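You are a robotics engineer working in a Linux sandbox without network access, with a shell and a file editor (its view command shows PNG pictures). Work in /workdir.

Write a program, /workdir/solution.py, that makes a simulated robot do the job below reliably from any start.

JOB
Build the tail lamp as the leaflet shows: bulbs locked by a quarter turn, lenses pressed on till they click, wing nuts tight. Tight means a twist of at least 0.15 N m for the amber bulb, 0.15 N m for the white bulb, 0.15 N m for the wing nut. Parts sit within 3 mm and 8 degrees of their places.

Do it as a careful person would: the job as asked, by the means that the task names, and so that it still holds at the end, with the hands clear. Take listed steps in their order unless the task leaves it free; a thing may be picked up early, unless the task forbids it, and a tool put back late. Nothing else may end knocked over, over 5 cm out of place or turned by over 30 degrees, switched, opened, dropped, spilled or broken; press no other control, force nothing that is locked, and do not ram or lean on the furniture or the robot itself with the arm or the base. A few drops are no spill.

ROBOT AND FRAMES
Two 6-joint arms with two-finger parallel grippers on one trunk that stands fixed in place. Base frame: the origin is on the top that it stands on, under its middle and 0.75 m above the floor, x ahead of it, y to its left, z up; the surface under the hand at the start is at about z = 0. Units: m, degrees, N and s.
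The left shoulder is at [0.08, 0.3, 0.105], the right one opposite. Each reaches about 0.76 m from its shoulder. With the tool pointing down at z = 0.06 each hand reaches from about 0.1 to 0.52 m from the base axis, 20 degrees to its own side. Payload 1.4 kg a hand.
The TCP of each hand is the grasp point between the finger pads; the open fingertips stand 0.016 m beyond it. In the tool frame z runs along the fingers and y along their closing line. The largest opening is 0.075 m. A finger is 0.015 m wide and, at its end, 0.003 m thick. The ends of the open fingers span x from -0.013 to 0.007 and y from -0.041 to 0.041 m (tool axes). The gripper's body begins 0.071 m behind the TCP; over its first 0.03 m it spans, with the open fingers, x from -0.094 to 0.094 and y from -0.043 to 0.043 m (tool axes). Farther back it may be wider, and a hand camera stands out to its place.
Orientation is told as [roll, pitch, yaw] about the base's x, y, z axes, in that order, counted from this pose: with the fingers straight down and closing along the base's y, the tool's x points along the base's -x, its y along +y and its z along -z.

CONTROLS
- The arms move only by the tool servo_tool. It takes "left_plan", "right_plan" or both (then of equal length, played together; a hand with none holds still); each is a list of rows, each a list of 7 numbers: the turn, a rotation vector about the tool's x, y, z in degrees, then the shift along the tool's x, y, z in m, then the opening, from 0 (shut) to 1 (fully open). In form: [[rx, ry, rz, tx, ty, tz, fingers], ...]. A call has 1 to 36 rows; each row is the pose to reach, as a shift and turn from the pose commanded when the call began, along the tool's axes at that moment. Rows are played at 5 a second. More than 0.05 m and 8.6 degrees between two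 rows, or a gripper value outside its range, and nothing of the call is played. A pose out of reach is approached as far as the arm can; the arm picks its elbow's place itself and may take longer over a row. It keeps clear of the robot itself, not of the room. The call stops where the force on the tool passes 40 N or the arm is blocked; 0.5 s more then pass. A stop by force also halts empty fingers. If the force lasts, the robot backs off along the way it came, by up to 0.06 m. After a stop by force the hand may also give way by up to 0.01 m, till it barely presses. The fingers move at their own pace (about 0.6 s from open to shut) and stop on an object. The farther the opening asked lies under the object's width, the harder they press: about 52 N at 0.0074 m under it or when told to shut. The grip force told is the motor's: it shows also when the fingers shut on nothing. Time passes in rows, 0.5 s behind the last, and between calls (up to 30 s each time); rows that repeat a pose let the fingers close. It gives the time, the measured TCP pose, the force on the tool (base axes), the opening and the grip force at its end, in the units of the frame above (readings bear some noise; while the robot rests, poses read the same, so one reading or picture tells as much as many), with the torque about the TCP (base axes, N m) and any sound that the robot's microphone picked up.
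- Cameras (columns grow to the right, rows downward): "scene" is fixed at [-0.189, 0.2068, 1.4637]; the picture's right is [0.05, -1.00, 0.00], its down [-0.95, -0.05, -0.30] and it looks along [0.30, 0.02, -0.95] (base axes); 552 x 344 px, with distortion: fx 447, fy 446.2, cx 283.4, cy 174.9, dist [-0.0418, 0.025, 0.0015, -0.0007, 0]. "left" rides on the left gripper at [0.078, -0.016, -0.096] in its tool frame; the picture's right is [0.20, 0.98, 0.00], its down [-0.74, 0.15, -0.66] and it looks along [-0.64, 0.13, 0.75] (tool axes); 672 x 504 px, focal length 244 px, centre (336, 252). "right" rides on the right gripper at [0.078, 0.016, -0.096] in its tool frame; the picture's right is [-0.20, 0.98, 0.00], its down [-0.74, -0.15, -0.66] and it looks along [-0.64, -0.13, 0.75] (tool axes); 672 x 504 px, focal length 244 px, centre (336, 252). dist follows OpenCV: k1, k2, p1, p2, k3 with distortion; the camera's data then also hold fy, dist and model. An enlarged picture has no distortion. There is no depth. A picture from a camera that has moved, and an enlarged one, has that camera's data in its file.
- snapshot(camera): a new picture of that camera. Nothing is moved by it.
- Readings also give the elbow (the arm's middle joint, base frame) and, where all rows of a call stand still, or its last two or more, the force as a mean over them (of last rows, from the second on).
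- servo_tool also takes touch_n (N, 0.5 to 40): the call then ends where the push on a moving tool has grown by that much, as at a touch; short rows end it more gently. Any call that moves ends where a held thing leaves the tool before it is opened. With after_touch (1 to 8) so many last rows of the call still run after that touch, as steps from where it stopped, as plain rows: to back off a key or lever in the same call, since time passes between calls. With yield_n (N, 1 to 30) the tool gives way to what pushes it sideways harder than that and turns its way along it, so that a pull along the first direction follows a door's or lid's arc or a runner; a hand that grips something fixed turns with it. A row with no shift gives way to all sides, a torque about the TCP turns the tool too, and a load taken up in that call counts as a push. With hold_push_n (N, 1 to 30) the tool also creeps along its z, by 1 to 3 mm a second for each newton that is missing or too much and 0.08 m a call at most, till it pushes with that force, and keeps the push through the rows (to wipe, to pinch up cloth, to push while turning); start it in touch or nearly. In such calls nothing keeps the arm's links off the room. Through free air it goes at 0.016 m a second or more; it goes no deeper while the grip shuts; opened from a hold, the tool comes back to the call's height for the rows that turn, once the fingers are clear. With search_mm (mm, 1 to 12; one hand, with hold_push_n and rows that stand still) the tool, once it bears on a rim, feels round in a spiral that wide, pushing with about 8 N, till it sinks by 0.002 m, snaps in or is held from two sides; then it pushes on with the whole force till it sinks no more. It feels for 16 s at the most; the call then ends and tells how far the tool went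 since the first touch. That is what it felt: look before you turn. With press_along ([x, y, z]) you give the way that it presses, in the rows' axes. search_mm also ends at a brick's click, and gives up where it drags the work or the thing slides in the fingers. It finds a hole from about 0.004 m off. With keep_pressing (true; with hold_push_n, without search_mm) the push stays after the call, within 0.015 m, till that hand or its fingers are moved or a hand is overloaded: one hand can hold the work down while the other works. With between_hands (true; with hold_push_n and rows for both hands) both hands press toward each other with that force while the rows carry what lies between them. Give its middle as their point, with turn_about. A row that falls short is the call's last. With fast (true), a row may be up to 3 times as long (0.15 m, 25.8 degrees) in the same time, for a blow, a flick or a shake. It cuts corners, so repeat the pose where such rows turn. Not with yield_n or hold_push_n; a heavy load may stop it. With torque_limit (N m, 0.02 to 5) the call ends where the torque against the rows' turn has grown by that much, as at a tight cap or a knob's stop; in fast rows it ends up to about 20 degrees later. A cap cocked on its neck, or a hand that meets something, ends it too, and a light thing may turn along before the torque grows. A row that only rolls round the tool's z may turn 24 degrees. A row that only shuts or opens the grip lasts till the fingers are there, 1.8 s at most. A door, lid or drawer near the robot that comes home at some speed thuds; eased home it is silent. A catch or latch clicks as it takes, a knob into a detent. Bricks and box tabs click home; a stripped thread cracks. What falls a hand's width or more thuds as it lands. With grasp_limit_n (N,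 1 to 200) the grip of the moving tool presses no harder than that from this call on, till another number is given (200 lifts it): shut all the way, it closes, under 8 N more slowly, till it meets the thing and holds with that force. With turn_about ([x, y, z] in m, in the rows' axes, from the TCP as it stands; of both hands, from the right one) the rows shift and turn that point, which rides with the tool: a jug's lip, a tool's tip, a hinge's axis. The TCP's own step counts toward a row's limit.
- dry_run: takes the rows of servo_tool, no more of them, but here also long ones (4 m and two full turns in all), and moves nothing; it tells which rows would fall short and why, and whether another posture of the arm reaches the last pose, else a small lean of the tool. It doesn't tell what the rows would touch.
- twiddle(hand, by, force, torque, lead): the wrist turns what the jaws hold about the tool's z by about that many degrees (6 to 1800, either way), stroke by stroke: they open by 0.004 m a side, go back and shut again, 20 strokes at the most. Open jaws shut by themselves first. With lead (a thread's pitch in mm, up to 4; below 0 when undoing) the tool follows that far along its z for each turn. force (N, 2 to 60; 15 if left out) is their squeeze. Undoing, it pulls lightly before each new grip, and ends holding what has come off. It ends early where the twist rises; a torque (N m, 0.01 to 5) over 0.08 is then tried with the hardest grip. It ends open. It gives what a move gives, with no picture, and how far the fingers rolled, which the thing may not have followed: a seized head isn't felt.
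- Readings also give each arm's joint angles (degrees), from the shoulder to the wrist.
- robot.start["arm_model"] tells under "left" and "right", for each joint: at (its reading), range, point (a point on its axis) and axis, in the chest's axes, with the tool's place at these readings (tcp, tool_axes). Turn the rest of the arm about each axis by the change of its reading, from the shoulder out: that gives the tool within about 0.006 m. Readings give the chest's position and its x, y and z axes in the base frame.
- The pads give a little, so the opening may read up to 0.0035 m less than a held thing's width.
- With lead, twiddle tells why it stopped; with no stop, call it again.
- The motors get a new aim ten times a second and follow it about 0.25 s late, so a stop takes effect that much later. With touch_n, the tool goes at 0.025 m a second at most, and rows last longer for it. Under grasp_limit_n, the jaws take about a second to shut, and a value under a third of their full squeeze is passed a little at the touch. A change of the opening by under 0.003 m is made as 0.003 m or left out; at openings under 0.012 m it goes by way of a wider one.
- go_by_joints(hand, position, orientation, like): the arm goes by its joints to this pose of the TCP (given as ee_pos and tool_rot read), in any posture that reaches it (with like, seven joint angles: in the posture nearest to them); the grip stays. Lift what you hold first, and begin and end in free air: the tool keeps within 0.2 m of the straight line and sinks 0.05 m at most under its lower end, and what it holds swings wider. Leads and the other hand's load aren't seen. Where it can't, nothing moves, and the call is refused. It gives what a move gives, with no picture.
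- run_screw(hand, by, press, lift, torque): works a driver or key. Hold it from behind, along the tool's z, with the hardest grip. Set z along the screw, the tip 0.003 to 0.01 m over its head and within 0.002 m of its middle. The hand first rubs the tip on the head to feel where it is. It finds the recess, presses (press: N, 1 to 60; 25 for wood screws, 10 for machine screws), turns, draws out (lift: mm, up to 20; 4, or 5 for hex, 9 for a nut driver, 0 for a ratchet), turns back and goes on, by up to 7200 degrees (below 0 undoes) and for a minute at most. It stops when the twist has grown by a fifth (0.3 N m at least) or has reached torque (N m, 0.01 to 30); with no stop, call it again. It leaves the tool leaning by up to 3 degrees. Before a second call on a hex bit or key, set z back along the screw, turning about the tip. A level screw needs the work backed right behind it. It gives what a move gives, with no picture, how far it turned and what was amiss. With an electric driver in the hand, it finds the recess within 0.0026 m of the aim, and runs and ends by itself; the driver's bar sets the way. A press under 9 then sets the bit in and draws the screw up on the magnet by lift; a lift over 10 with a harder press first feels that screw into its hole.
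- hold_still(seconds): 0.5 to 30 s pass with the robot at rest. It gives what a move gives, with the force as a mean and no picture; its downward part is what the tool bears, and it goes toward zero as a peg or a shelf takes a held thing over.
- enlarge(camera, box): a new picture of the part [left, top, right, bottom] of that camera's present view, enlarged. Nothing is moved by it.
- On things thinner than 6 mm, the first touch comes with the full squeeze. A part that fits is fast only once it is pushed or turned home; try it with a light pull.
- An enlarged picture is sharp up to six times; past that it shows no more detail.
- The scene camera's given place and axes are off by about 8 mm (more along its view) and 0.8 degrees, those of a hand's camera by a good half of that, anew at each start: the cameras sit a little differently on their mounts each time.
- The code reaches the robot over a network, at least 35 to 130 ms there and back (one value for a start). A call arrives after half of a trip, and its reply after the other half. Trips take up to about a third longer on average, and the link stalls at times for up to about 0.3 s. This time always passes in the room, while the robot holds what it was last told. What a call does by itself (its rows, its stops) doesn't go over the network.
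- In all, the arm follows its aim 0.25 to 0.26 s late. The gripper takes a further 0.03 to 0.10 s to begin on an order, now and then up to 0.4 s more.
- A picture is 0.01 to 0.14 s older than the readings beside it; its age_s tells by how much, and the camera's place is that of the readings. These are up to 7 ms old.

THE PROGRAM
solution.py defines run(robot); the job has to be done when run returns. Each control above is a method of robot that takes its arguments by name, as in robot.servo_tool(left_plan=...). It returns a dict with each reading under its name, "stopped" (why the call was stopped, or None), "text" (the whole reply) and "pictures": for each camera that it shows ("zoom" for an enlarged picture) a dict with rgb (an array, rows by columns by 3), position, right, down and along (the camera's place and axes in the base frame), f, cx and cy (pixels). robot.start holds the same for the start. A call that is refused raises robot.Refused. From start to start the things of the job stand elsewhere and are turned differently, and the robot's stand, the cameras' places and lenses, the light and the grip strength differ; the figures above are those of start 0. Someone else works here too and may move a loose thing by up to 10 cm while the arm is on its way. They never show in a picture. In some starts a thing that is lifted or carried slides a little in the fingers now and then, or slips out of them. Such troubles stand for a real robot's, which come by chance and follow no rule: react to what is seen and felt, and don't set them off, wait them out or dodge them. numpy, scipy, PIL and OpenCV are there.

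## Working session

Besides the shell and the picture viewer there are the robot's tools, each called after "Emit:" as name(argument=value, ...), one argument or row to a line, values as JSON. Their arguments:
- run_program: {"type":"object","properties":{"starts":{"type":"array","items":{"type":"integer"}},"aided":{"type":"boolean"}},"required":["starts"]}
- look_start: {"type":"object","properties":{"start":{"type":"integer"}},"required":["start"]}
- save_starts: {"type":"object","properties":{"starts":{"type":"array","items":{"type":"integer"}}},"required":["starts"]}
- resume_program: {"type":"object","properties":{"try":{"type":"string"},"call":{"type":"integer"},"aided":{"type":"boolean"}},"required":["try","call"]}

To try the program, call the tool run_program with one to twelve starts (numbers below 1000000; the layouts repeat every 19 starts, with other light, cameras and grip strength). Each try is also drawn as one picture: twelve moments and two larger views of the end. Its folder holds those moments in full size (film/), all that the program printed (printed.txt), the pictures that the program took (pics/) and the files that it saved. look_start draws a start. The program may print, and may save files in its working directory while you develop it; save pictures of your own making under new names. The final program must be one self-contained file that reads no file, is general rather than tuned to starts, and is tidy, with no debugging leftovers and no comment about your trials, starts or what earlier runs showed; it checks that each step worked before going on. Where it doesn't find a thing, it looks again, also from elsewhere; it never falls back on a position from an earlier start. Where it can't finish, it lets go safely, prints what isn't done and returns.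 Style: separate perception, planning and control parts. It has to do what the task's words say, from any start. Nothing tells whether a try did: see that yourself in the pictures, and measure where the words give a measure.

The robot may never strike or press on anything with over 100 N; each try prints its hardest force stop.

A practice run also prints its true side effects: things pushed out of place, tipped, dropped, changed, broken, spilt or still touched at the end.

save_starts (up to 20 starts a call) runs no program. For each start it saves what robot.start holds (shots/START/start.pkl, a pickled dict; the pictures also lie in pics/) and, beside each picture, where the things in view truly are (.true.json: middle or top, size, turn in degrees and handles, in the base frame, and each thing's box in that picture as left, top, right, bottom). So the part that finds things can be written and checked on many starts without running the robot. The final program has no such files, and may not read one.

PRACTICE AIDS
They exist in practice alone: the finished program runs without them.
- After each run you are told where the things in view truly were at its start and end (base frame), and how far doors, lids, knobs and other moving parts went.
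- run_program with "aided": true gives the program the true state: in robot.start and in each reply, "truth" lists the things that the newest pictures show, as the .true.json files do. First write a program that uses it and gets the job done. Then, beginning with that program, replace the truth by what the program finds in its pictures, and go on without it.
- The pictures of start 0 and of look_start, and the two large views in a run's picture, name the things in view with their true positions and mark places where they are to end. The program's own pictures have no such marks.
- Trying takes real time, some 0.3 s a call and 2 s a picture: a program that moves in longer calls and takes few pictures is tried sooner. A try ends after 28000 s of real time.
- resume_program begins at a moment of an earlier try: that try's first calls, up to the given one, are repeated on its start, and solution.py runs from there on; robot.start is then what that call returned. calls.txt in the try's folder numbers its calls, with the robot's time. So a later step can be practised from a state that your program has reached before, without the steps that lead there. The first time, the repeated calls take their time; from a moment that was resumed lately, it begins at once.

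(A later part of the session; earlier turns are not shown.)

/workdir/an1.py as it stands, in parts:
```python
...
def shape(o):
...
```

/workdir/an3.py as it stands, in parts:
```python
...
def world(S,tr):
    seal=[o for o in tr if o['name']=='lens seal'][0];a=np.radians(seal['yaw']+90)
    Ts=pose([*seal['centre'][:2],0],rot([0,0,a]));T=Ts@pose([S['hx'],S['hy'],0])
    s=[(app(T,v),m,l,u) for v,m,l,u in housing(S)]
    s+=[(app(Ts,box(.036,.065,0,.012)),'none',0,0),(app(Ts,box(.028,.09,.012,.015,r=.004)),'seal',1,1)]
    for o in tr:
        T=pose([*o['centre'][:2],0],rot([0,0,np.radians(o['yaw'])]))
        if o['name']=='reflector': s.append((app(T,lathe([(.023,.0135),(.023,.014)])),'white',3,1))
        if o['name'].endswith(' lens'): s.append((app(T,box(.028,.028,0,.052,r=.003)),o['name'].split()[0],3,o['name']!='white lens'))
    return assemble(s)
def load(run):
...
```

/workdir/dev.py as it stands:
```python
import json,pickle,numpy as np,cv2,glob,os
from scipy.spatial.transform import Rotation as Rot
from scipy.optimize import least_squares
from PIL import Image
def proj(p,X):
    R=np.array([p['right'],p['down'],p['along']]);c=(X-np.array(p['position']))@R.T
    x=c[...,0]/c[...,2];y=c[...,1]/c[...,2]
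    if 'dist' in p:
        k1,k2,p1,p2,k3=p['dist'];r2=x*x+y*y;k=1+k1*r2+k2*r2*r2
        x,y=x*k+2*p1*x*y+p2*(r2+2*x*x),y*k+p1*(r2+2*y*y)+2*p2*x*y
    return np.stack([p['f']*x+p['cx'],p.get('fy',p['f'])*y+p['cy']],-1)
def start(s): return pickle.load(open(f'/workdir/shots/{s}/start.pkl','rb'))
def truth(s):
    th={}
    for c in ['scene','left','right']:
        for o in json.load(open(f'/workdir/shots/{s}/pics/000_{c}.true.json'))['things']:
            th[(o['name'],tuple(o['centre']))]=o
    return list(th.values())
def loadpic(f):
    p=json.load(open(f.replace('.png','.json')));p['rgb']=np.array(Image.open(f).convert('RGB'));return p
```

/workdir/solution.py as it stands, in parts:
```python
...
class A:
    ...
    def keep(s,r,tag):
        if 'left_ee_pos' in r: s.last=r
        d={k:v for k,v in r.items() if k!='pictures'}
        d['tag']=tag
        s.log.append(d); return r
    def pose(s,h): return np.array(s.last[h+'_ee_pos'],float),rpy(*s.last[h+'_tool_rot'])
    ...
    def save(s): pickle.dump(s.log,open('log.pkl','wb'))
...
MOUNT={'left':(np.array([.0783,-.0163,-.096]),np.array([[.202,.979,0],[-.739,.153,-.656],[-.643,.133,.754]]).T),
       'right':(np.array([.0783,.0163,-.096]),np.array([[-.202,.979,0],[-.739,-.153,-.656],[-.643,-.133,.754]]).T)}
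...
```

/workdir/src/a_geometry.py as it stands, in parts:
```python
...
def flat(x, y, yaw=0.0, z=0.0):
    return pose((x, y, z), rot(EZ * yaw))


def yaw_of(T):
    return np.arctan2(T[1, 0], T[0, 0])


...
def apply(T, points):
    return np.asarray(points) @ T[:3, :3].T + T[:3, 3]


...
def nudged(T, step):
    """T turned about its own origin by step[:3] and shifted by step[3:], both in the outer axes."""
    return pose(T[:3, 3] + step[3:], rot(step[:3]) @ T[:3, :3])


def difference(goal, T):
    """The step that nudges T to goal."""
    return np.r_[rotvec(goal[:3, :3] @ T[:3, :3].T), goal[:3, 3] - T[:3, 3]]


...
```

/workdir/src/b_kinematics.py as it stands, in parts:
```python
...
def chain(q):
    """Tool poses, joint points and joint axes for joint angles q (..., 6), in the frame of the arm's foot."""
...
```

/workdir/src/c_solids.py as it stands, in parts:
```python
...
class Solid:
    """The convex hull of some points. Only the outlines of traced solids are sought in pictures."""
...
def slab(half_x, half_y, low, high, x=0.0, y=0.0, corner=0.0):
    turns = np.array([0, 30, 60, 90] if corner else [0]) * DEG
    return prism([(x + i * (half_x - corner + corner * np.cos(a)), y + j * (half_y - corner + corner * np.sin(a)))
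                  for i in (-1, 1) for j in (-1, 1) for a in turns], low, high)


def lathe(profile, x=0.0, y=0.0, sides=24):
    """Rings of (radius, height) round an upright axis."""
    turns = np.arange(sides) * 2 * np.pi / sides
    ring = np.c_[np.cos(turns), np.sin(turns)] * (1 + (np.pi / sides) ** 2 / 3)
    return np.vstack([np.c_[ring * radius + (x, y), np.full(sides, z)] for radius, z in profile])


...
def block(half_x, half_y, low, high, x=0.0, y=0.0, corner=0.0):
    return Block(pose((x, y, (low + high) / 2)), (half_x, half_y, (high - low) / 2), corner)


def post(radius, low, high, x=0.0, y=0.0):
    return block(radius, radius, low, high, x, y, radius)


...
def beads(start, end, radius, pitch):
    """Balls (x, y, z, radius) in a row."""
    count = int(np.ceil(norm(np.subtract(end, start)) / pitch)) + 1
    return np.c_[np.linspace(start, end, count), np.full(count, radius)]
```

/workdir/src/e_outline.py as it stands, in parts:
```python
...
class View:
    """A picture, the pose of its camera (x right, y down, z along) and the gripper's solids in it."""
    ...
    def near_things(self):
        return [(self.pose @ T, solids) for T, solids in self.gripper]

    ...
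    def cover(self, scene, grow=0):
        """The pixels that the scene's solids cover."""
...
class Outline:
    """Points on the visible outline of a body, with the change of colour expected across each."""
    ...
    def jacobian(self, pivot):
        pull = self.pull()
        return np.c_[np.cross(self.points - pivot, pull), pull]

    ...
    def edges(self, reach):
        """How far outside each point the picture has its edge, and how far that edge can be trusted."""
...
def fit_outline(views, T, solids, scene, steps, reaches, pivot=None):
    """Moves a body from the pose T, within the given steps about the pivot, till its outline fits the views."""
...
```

View /workdir/tmp/a.png

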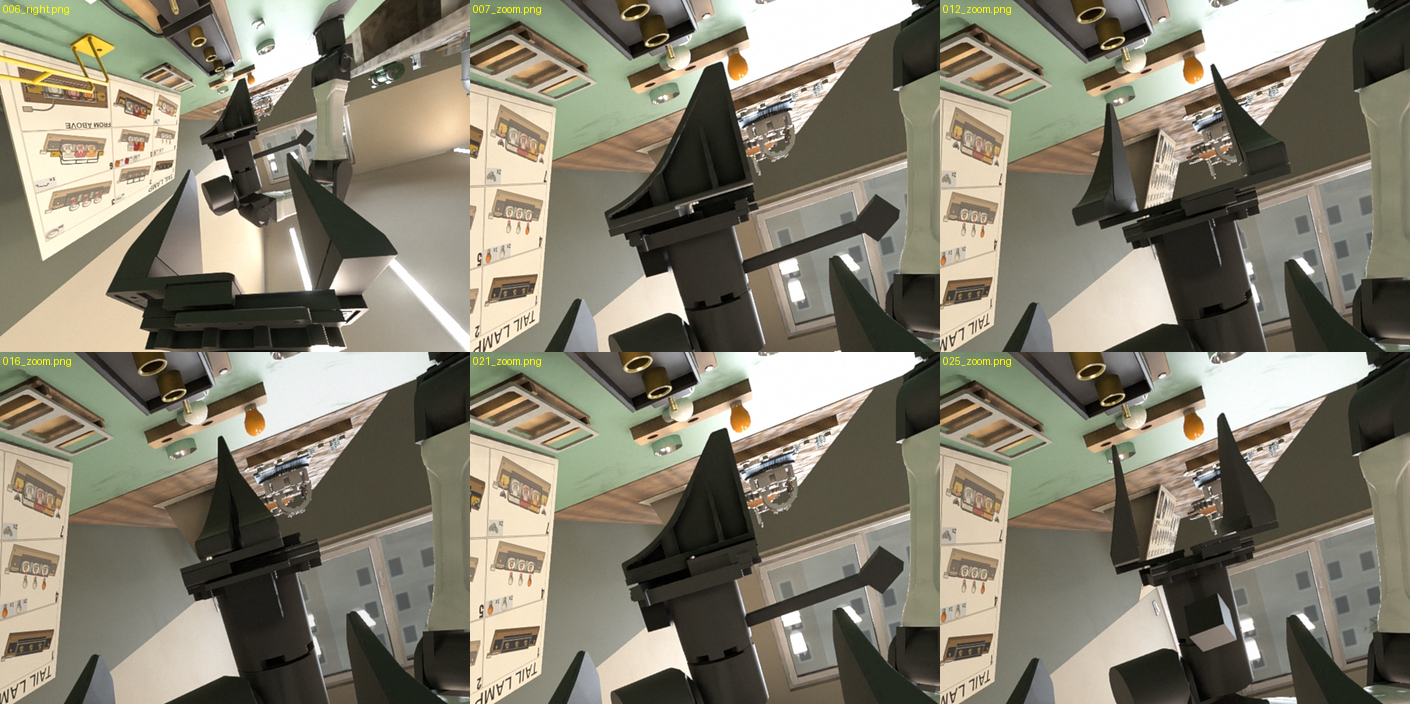

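```bash
cd /workdir; cat > src/d_models.py <<'EOF'


# ======================================================================================
# Models of the gripper, the station and the parts
# ======================================================================================

FULL_OPENING = 0.075
FINGERTIP = 0.016
# Cuts through a finger, in mm: height over its tip, least and greatest x, inner and outer face from the pad.
FINGER_CUTS = MM * np.array([(0, -4, 3.5, 0, 2), (3, -7.5, 6.3, 0, 2.8), (20, -17, 7, 0, 5.4),
                             (44, -39, 7, 1, 16), (58, -65, 7, 1.5, 23), (71, -88, 8, 2, 30)])


def finger_solids(side):
    def cut(height, back, front, inner, outer):
        return [(x, side * y, FINGERTIP - height) for x in (back, front) for y in (inner, outer)]
    cuts = [cut(*row) for row in FINGER_CUTS]
    return [Solid(sum(cuts[:3], []), "finger")] + [Solid(a + b, "finger", False) for a, b in zip(cuts[2:], cuts[3:])]


FINGERS = {side: finger_solids(side) for side in (-1, 1)}
PALM = [Solid(slab(0.055, 0.052, -0.1, -0.056, -0.04), "finger", False)]


def gripper_scene(width):
    """The gripper's solids in the tool frame."""
    return [(pose(EY * side * width / 2), solids) for side, solids in FINGERS.items()] + [(np.eye(4), PALM)]


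def gripper_balls(width):
    """Balls that fill the gripper, in the tool frame; those far from the fingertips have room to spare."""
    rows = []
    for height in MM * np.array([1.5, 7, 14, 22, 31, 41, 52, 63]):
        back, front, _, outer = (np.interp(height, FINGER_CUTS[:, 0], FINGER_CUTS[:, k]) for k in range(1, 5))
        radius = outer / 2
        rows += [beads((back + radius, side * (width / 2 + radius), FINGERTIP - height),
                       (front - radius, side * (width / 2 + radius), FINGERTIP - height),
                       radius + height / 30, max(5 * MM, 1.6 * radius)) for side in (-1, 1)]
    rows += [beads((-0.078, y, -0.074), (-0.006, y, -0.074), 0.02, 0.025) for y in (-0.04, -0.014, 0.014, 0.04)]
    rows += [beads((-0.044, 0, -0.105), (-0.044, 0, -0.135), 0.038, 0.03),
             beads((0.0, 0, -0.12), (0.06, 0, -0.108), 0.018, 0.02),
             beads((0.086, -0.016, -0.105), (0.086, 0.016, -0.105), 0.024, 0.04)]
    return np.vstack(rows)


# The housing's frame: origin on the table under its middle, y toward the amber end, the cable on the +x side.
BOARD_TOP, FLOOR, EAR_TOP, WALL_TOP, SOCKET_TOP, STUD_TOP = 0.018, 0.032, 0.032, 0.042, 0.043, 0.045
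SOCKETS, STUDS = (0.062, 0.0, -0.062), (0.126, -0.126)
HOUSING = [
    Solid(slab(0.0474, 0.1493, 0, BOARD_TOP), "wood"),
    Solid(slab(0.0195, 0.1415, BOARD_TOP, EAR_TOP), "dark"),
    Solid(slab(0.032, 0.094, BOARD_TOP, FLOOR), "dark"),
    *(Solid(slab(0.0015, 0.094, FLOOR, WALL_TOP, x=x), "dark") for x in (-0.0305, 0.0305)),
    *(Solid(slab(0.032, 0.0015, FLOOR, WALL_TOP, y=y), "dark") for y in (-0.0925, 0.0925)),
    *(Solid(lathe([(0.0095, FLOOR), (0.0095, SOCKET_TOP)], y=y), "brass") for y in SOCKETS),
    *(Solid(lathe([(0.003, EAR_TOP), (0.003, STUD_TOP)], y=y, sides=12), "brass") for y in STUDS),
]
HOUSING_BLOCKS = [
    block(0.0474, 0.1493, -0.02, BOARD_TOP), block(0.0195, 0.1415, 0, EAR_TOP), block(0.032, 0.094, 0, FLOOR),
    *(block(0.0015, 0.094, 0, WALL_TOP, x=x) for x in (-0.0305, 0.0305)),
    *(block(0.032, 0.0015, 0, WALL_TOP, y=y) for y in (-0.0925, 0.0925)),
    *(post(0.0095, 0, SOCKET_TOP, y=y) for y in SOCKETS), *(post(0.003, 0, STUD_TOP, y=y) for y in STUDS),
]
ROBOT_BLOCKS = [post(0.048, -0.02, 0.08), post(0.035, 0, 0.7, x=-0.01)]
FOOT_BLOCKS = [block(0.04, 0.102, -0.02, 0.012), post(0.04, 0, 0.07), post(0.062, 0.055, 0.15)]
EOF
cat > src/f_calibration.py <<'EOF'


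# ======================================================================================
# Perception: where the arms, their cameras and the housing truly are
# ======================================================================================

def weight_torques(q):
    """Rough torques of the arm's own weight on its joints."""
    T, points, axes = chain(q)
    masses = [(points[1:3].mean(0), 1.3, 2), (points[2:4].mean(0), 0.9, 3), (points[4], 0.85, 4),
              (apply(T, (-0.04, 0, -0.09)), 0.7, 6)]
    return sum((np.cross(at - points, -9.81 * mass * EZ) * axes).sum(1) * (np.arange(6) < carried_by)
               for at, mass, carried_by in masses)


class Calibration:
    """Estimates each arm's joint errors, stand and camera mount together with the housing's place.

    An arm has 20 unknowns: joint offsets, sag per N m, the tilt of its foot and a step of its camera mount.
    """

    OFFSET, SAG, TILT, CAMERA = slice(0, 6), slice(6, 12), slice(12, 14), slice(14, 20)
    USUAL = np.r_[np.zeros(6), np.array([0, 0, 0, 0.45, 0, 0]) * DEG, 0, -0.9 * DEG, np.zeros(6)]
    SPREAD = np.r_[[2.2 * DEG] * 6, np.array([0.01, 0.05, 0.08, 0.3, 0.3, 0.01]) * DEG, 0.3 * DEG, 0.6 * DEG,
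                   [0.45 * DEG] * 3, [4.5 * MM] * 3]
    PLAY = np.array([0.35, 0.05, 0.03, 0.05, 0.12, 0.11])
    SCATTER = np.r_[[0.15 * DEG] * 3, [0.7 * MM] * 3]

    def __init__(self, feet):
        self.feet = feet
        self.prior = np.r_[self.USUAL, self.USUAL, np.zeros(3)]
        self.spread = np.r_[self.SPREAD, self.SPREAD, 1.0, 1.0, 1.0]
        self.x = self.prior.copy()
        self.covariance = np.diag(self.spread ** 2)
        self.sightings, self.fingertips = [], {}

    @staticmethod
    def span(side):
        return slice(20 * SIDES.index(side), 20 * SIDES.index(side) + 20)

    def of(self, side, part):
        return self.x[self.span(side)][part]

    @property
    def housing(self):
        return flat(*self.x[40:])

    def expect_housing(self, T):
        self.sightings = []
        self.prior[40:] = self.x[40:] = *T[:2, 3], yaw_of(T)
        self.solve()

    def foot(self, side):
        return pose(self.feet[side], rot(np.r_[self.of(side, self.TILT), 0]))

    def mount(self, side):
        return nudged(MOUNT[side], self.of(side, self.CAMERA))

    def joint_error(self, side, q):
        return self.of(side, self.OFFSET) + self.of(side, self.SAG) * weight_torques(q)

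    def true_joints(self, side, reading, aim):
        return reading + self.joint_error(side, reading) - self.PLAY * np.clip(aim - reading, -1.5 * DEG, 1.5 * DEG)

    def camera(self, side, reading, aim):
        """The camera's pose and its steps per unknown."""
        q, foot, mount = self.true_joints(side, reading, aim), self.foot(side), self.mount(side)
        tool = foot @ chain(q)[0]
        camera = tool @ mount
        joints = np.kron(np.eye(2), foot[:3, :3]) @ jacobian(q, mount[:3, 3])
        tilts = np.c_[np.eye(3)[:2], np.cross(np.eye(3)[:2], camera[:3, 3] - foot[:3, 3])].T
        J = np.zeros((6, len(self.x)))
        J[:, self.span(side)] = np.c_[joints, joints * weight_torques(reading), tilts, np.kron(np.eye(2), tool[:3, :3])]
        return camera, J

    def relative_jacobian(self, camera, J):
        J = J.copy()
        J[3, 40] = J[4, 41] = -1
        J[:, 42] = -np.r_[EZ, np.cross(EZ, camera[:3, 3] - self.housing[:3, 3])]
        return J

    def doubt(self, side, reading, aim):
        """The steps by which the camera may be off, relative to the housing."""
        J = self.relative_jacobian(*self.camera(side, reading, aim))
        return np.linalg.cholesky(J @ self.covariance @ J.T + np.diag(2 * self.SCATTER) ** 2)

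    def add_sighting(self, side, reading, aim, camera, information):
        """Takes in a camera pose that was measured against the housing."""
        covariance = np.linalg.inv(information + np.eye(6)) + np.diag(self.SCATTER ** 2)
        self.sightings.append((side, reading, aim, inv(self.housing) @ camera, np.linalg.inv(covariance)))
        self.solve()

    def add_fingertips(self, side, mount, information):
        """Takes in a camera mount that was measured against the fingers."""
        floor = np.diag(np.r_[[0.3 * DEG] * 3, [0.3 * MM] * 3] ** 2)
        self.fingertips[side] = mount, np.linalg.inv(np.linalg.inv(information + np.eye(6)) + floor)
        self.solve()

    def residuals(self):
        for side, reading, aim, seen, weight in self.sightings:
            camera, J = self.camera(side, reading, aim)
            yield difference(self.housing @ seen, camera), self.relative_jacobian(camera, J), weight
        for side, (mount, weight) in self.fingertips.items():
            J = np.zeros((6, len(self.x)))
            J[:, self.span(side)][:, self.CAMERA] = np.eye(6)
            yield difference(mount, self.mount(side)), J, weight

    def solve(self):
        for round_ in range(3 if len(self.sightings) < 16 else 1):
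            A, b = np.diag(self.spread ** -2.0), (self.prior - self.x) / self.spread ** 2
            for error, J, weight in self.residuals():
                if round_ or len(self.sightings) >= 16:
                    weight = weight / (1 + error @ weight @ error / 25)
                A += J.T @ weight @ J
                b += J.T @ weight @ error
            self.covariance = np.linalg.inv(A)
            self.x += self.covariance @ b
EOF
cat > build.py <<'EOF'
import glob,sys
src=''.join(open(f).read() for f in sorted(glob.glob('/workdir/src/*.py')))
def build(*extra):
    return src+''.join('\n\n'+open('/workdir/'+e).read() for e in extra)
if __name__=='__main__':
    open('/workdir/solution.py','w').write(build(*sys.argv[1:]));compile(build(*sys.argv[1:]),'solution.py','exec')
EOF
cat > lib.py <<'EOF'
import glob,pickle,json,time,sys
for _f in sorted(glob.glob('/workdir/src/*.py')): exec(compile(open(_f).read(),_f,'exec'))
from dev import start,truth,loadpic
from PIL import Image
np.set_printoptions(precision=2,suppress=True,linewidth=170)
K6=np.array([57.3]*3+[1e3]*3)
def draw(view,T,solids,scene=(),sc=1.5,reach=4,im=None):
    if im is None: im=cv2.resize(view.rgb.astype(np.uint8),None,fx=sc,fy=sc,interpolation=cv2.INTER_CUBIC)
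    o=Outline(view,T,solids,scene,4)
    if len(o.points):
        d,w=o.edges(reach)
        for p,e,t in zip(o.pixels,d,w):
            q=(p+.5)*sc-.5
            cv2.circle(im,(int(q[0]*4),int(q[1]*4)),4,(0,0,255) if t>.3 and abs(e)<1.5 else (255,0,0),-1,shift=2)
    return im
def grid(ims,cols,out='/workdir/tmp/a.png',sc=1):
    h=max(i.shape[0] for i in ims);w=max(i.shape[1] for i in ims);rows=-(-len(ims)//cols);M=np.zeros((h*rows,w*cols,3),np.uint8)
    for k,i in enumerate(ims): M[k//cols*h:k//cols*h+i.shape[0],k%cols*w:k%cols*w+i.shape[1]]=i
    if sc!=1: M=cv2.resize(M,None,fx=sc,fy=sc,interpolation=cv2.INTER_AREA)
    Image.fromarray(M).save(out)
def truth_housing(tr):
    s=[o for o in tr if o['name']=='lens seal'][0]
    return flat(*s['centre'][:2],np.radians(s['yaw']+90))@pose((-.125,-.115,0))
EOF
cat > t2.py <<'EOF'
from lib import *
def rd(d,h): return (np.array(d[h+'_joint angles'])[[0,1,3,4,5,6]]-JOINT_ZERO)*JOINT_SIGN[h]*DEG
FEET={'left':(.06,.3,0),'right':(.06,-.3,0)};keep=[]
for run in('004_start1','004_start4','004_start17'):
    L=pickle.load(open(f'runs/{run}/log.pkl','rb'));C=Calibration(FEET);C.expect_housing(truth_housing(truth(int(run.split('start')[1]))));C.spread[40:]=.01;C.solve()
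    t=time.time();E=[];S=[]
    for i,d in enumerate(L):
        if 'pic' not in d: continue
        h=d['cam'];q=rd(d,h);aim=(np.degrees(L[i-2]['qc'][h])-JOINT_ZERO)*JOINT_SIGN[h]*DEG
        cam,J=C.camera(h,q,aim);v=View(d['pic'],cam,[(inv(C.mount(h))@T,s) for T,s in gripper_scene(.075)])
        n=sum(s[0]==h for s in C.sightings)
        f=fit_outline([v],C.housing,HOUSING,[],C.doubt(h,q,aim)*1.5,(40,20,10,5,4) if n<3 else (12,5,4),cam[:3,3])
        S.append(f.score)
        if f.score>.5 and f.count>100:
            v.pose=C.housing@inv(f.pose)@cam;C.add_sighting(h,q,aim,v.pose,f.information)
            if n>=6:E.append(f.step)
            keep.append((run,h,d['pic'],v,C))
    print(run,round(time.time()-t,1),'s',np.percentile(S,[10,50,90]),'pred err',np.sqrt(np.mean(np.square(E),0))*K6,C.x[40:]*[1e3,1e3,57])
    for h in SIDES: print('  off',C.of(h,C.OFFSET)*57.3,'sag',C.of(h,C.SAG)[1:5]*57.3,'tilt',C.of(h,C.TILT)*57.3,'cam',C.of(h,C.CAMERA)*K6)
print('sd',np.sqrt(np.diag(C.covariance))[14:20]*K6)
ims=[]
for run,h,p,v,C in keep[3::22][:6]:
    v.gripper=[(inv(C.mount(h))@T,s) for T,s in gripper_scene(.075)]
    im=draw(v,C.housing,HOUSING,sc=1);m=v.cover(v.near_things()).astype(np.uint8);im[cv2.morphologyEx(m,cv2.MORPH_GRADIENT,np.ones((2,2)))>0]=(255,0,255);ims.append(im)
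grid(ims,3,sc=.8)
pickle.dump([(run,h,p,v.pose,C.mount(h),C.housing) for run,h,p,v,C in keep],open('tmp/keep.pkl','wb'))
EOF
python3 t2.py
```

```text
Traceback (most recent call last):
  File "/workdir/t2.py", line 9, in <module>
    h=d['cam'];q=rd(d,h);aim=(np.degrees(L[i-2]['qc'][h])-JOINT_ZERO)*JOINT_SIGN[h]*DEG
                 ~~^^^^^
  File "/workdir/t2.py", line 2, in rd
    def rd(d,h): return (np.array(d[h+'_joint angles'])[[0,1,3,4,5,6]]-JOINT_ZERO)*JOINT_SIGN[h]*DEG
                                  ~^^^^^^^^^^^^^^^^^^^
KeyError: 'scene_joint angles'
```

View /workdir/tmp/a.png

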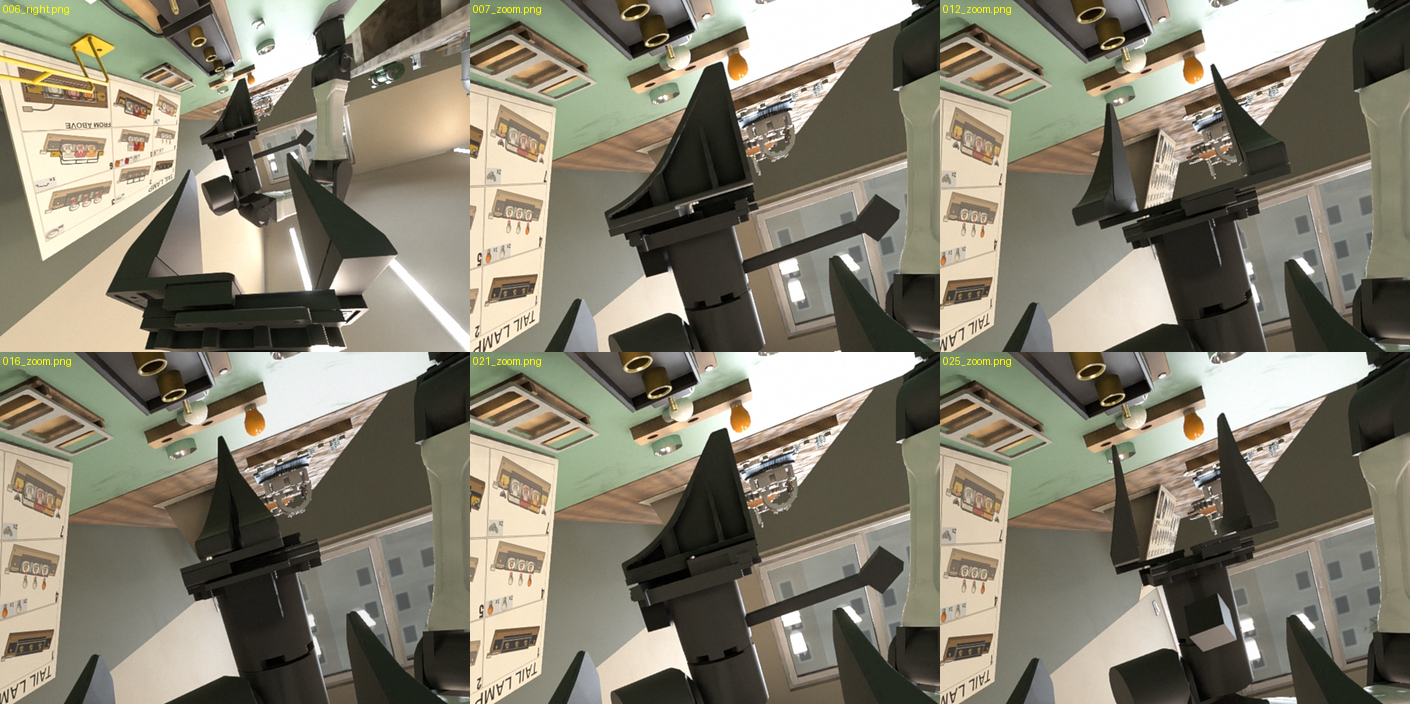

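```bash
cd /workdir; sed -i "s/if 'pic' not in d: continue/if 'pic' not in d or d['cam']=='scene': continue/" t2.py; python3 t2.py
```

```text
004_start1 1.7 s [0.82 0.88 0.92] pred err [0.15 0.17 0.08 0.91 0.47 0.7 ] [326.39 -21.75  -0.54]
  off [-1.35  0.28  1.01 -1.63  2.3  -2.19] sag [0.04 0.02 0.46 0.22] tilt [-0.22 -1.29] cam [ 0.25  0.06 -0.12  1.51  1.06 -6.22]
  off [-0.88 -0.03  0.62  0.62  1.72 -3.34] sag [0.04 0.02 0.34 0.31] tilt [-0.1  -0.93] cam [-0.06 -0.62 -0.07  1.81 -3.04 -1.53]
004_start4 1.7 s [0.78 0.87 0.92] pred err [0.15 0.26 0.11 1.22 0.71 0.82] [330.4   76.19   0.06]
  off [ 0.39 -0.45  0.73 -0.59 -1.32 -3.88] sag [0.05 0.   0.42 0.49] tilt [-0.03 -0.31] cam [-0.06  0.44 -0.11 -8.85 -1.48  6.5 ]
  off [-0.96  0.42  1.25 -0.78  1.8  -0.78] sag [ 0.07 -0.03  0.23  0.62] tilt [ 0.22 -1.49] cam [ 0.03 -0.09 -0.15 -5.71  4.61 -1.16]
004_start17 1.6 s [0.78 0.89 0.93] pred err [0.13 0.21 0.09 0.88 0.61 0.97] [332.35 -17.97  -0.87]
  off [-1.33  0.68 -0.35 -2.3   2.48  3.75] sag [0.03 0.03 0.45 0.01] tilt [-0.26 -1.1 ] cam [-0.25 -0.04  0.22 -3.33 -2.32 -3.13]
  off [-0.74  1.12 -0.76  0.24  0.83  1.91] sag [-0.03  0.03  0.47  0.15] tilt [-0.24 -0.87] cam [ 0.25  0.11 -0.    3.93  4.34 -0.8 ]
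sd [0.06 0.06 0.43 0.31 0.93 0.81]
```

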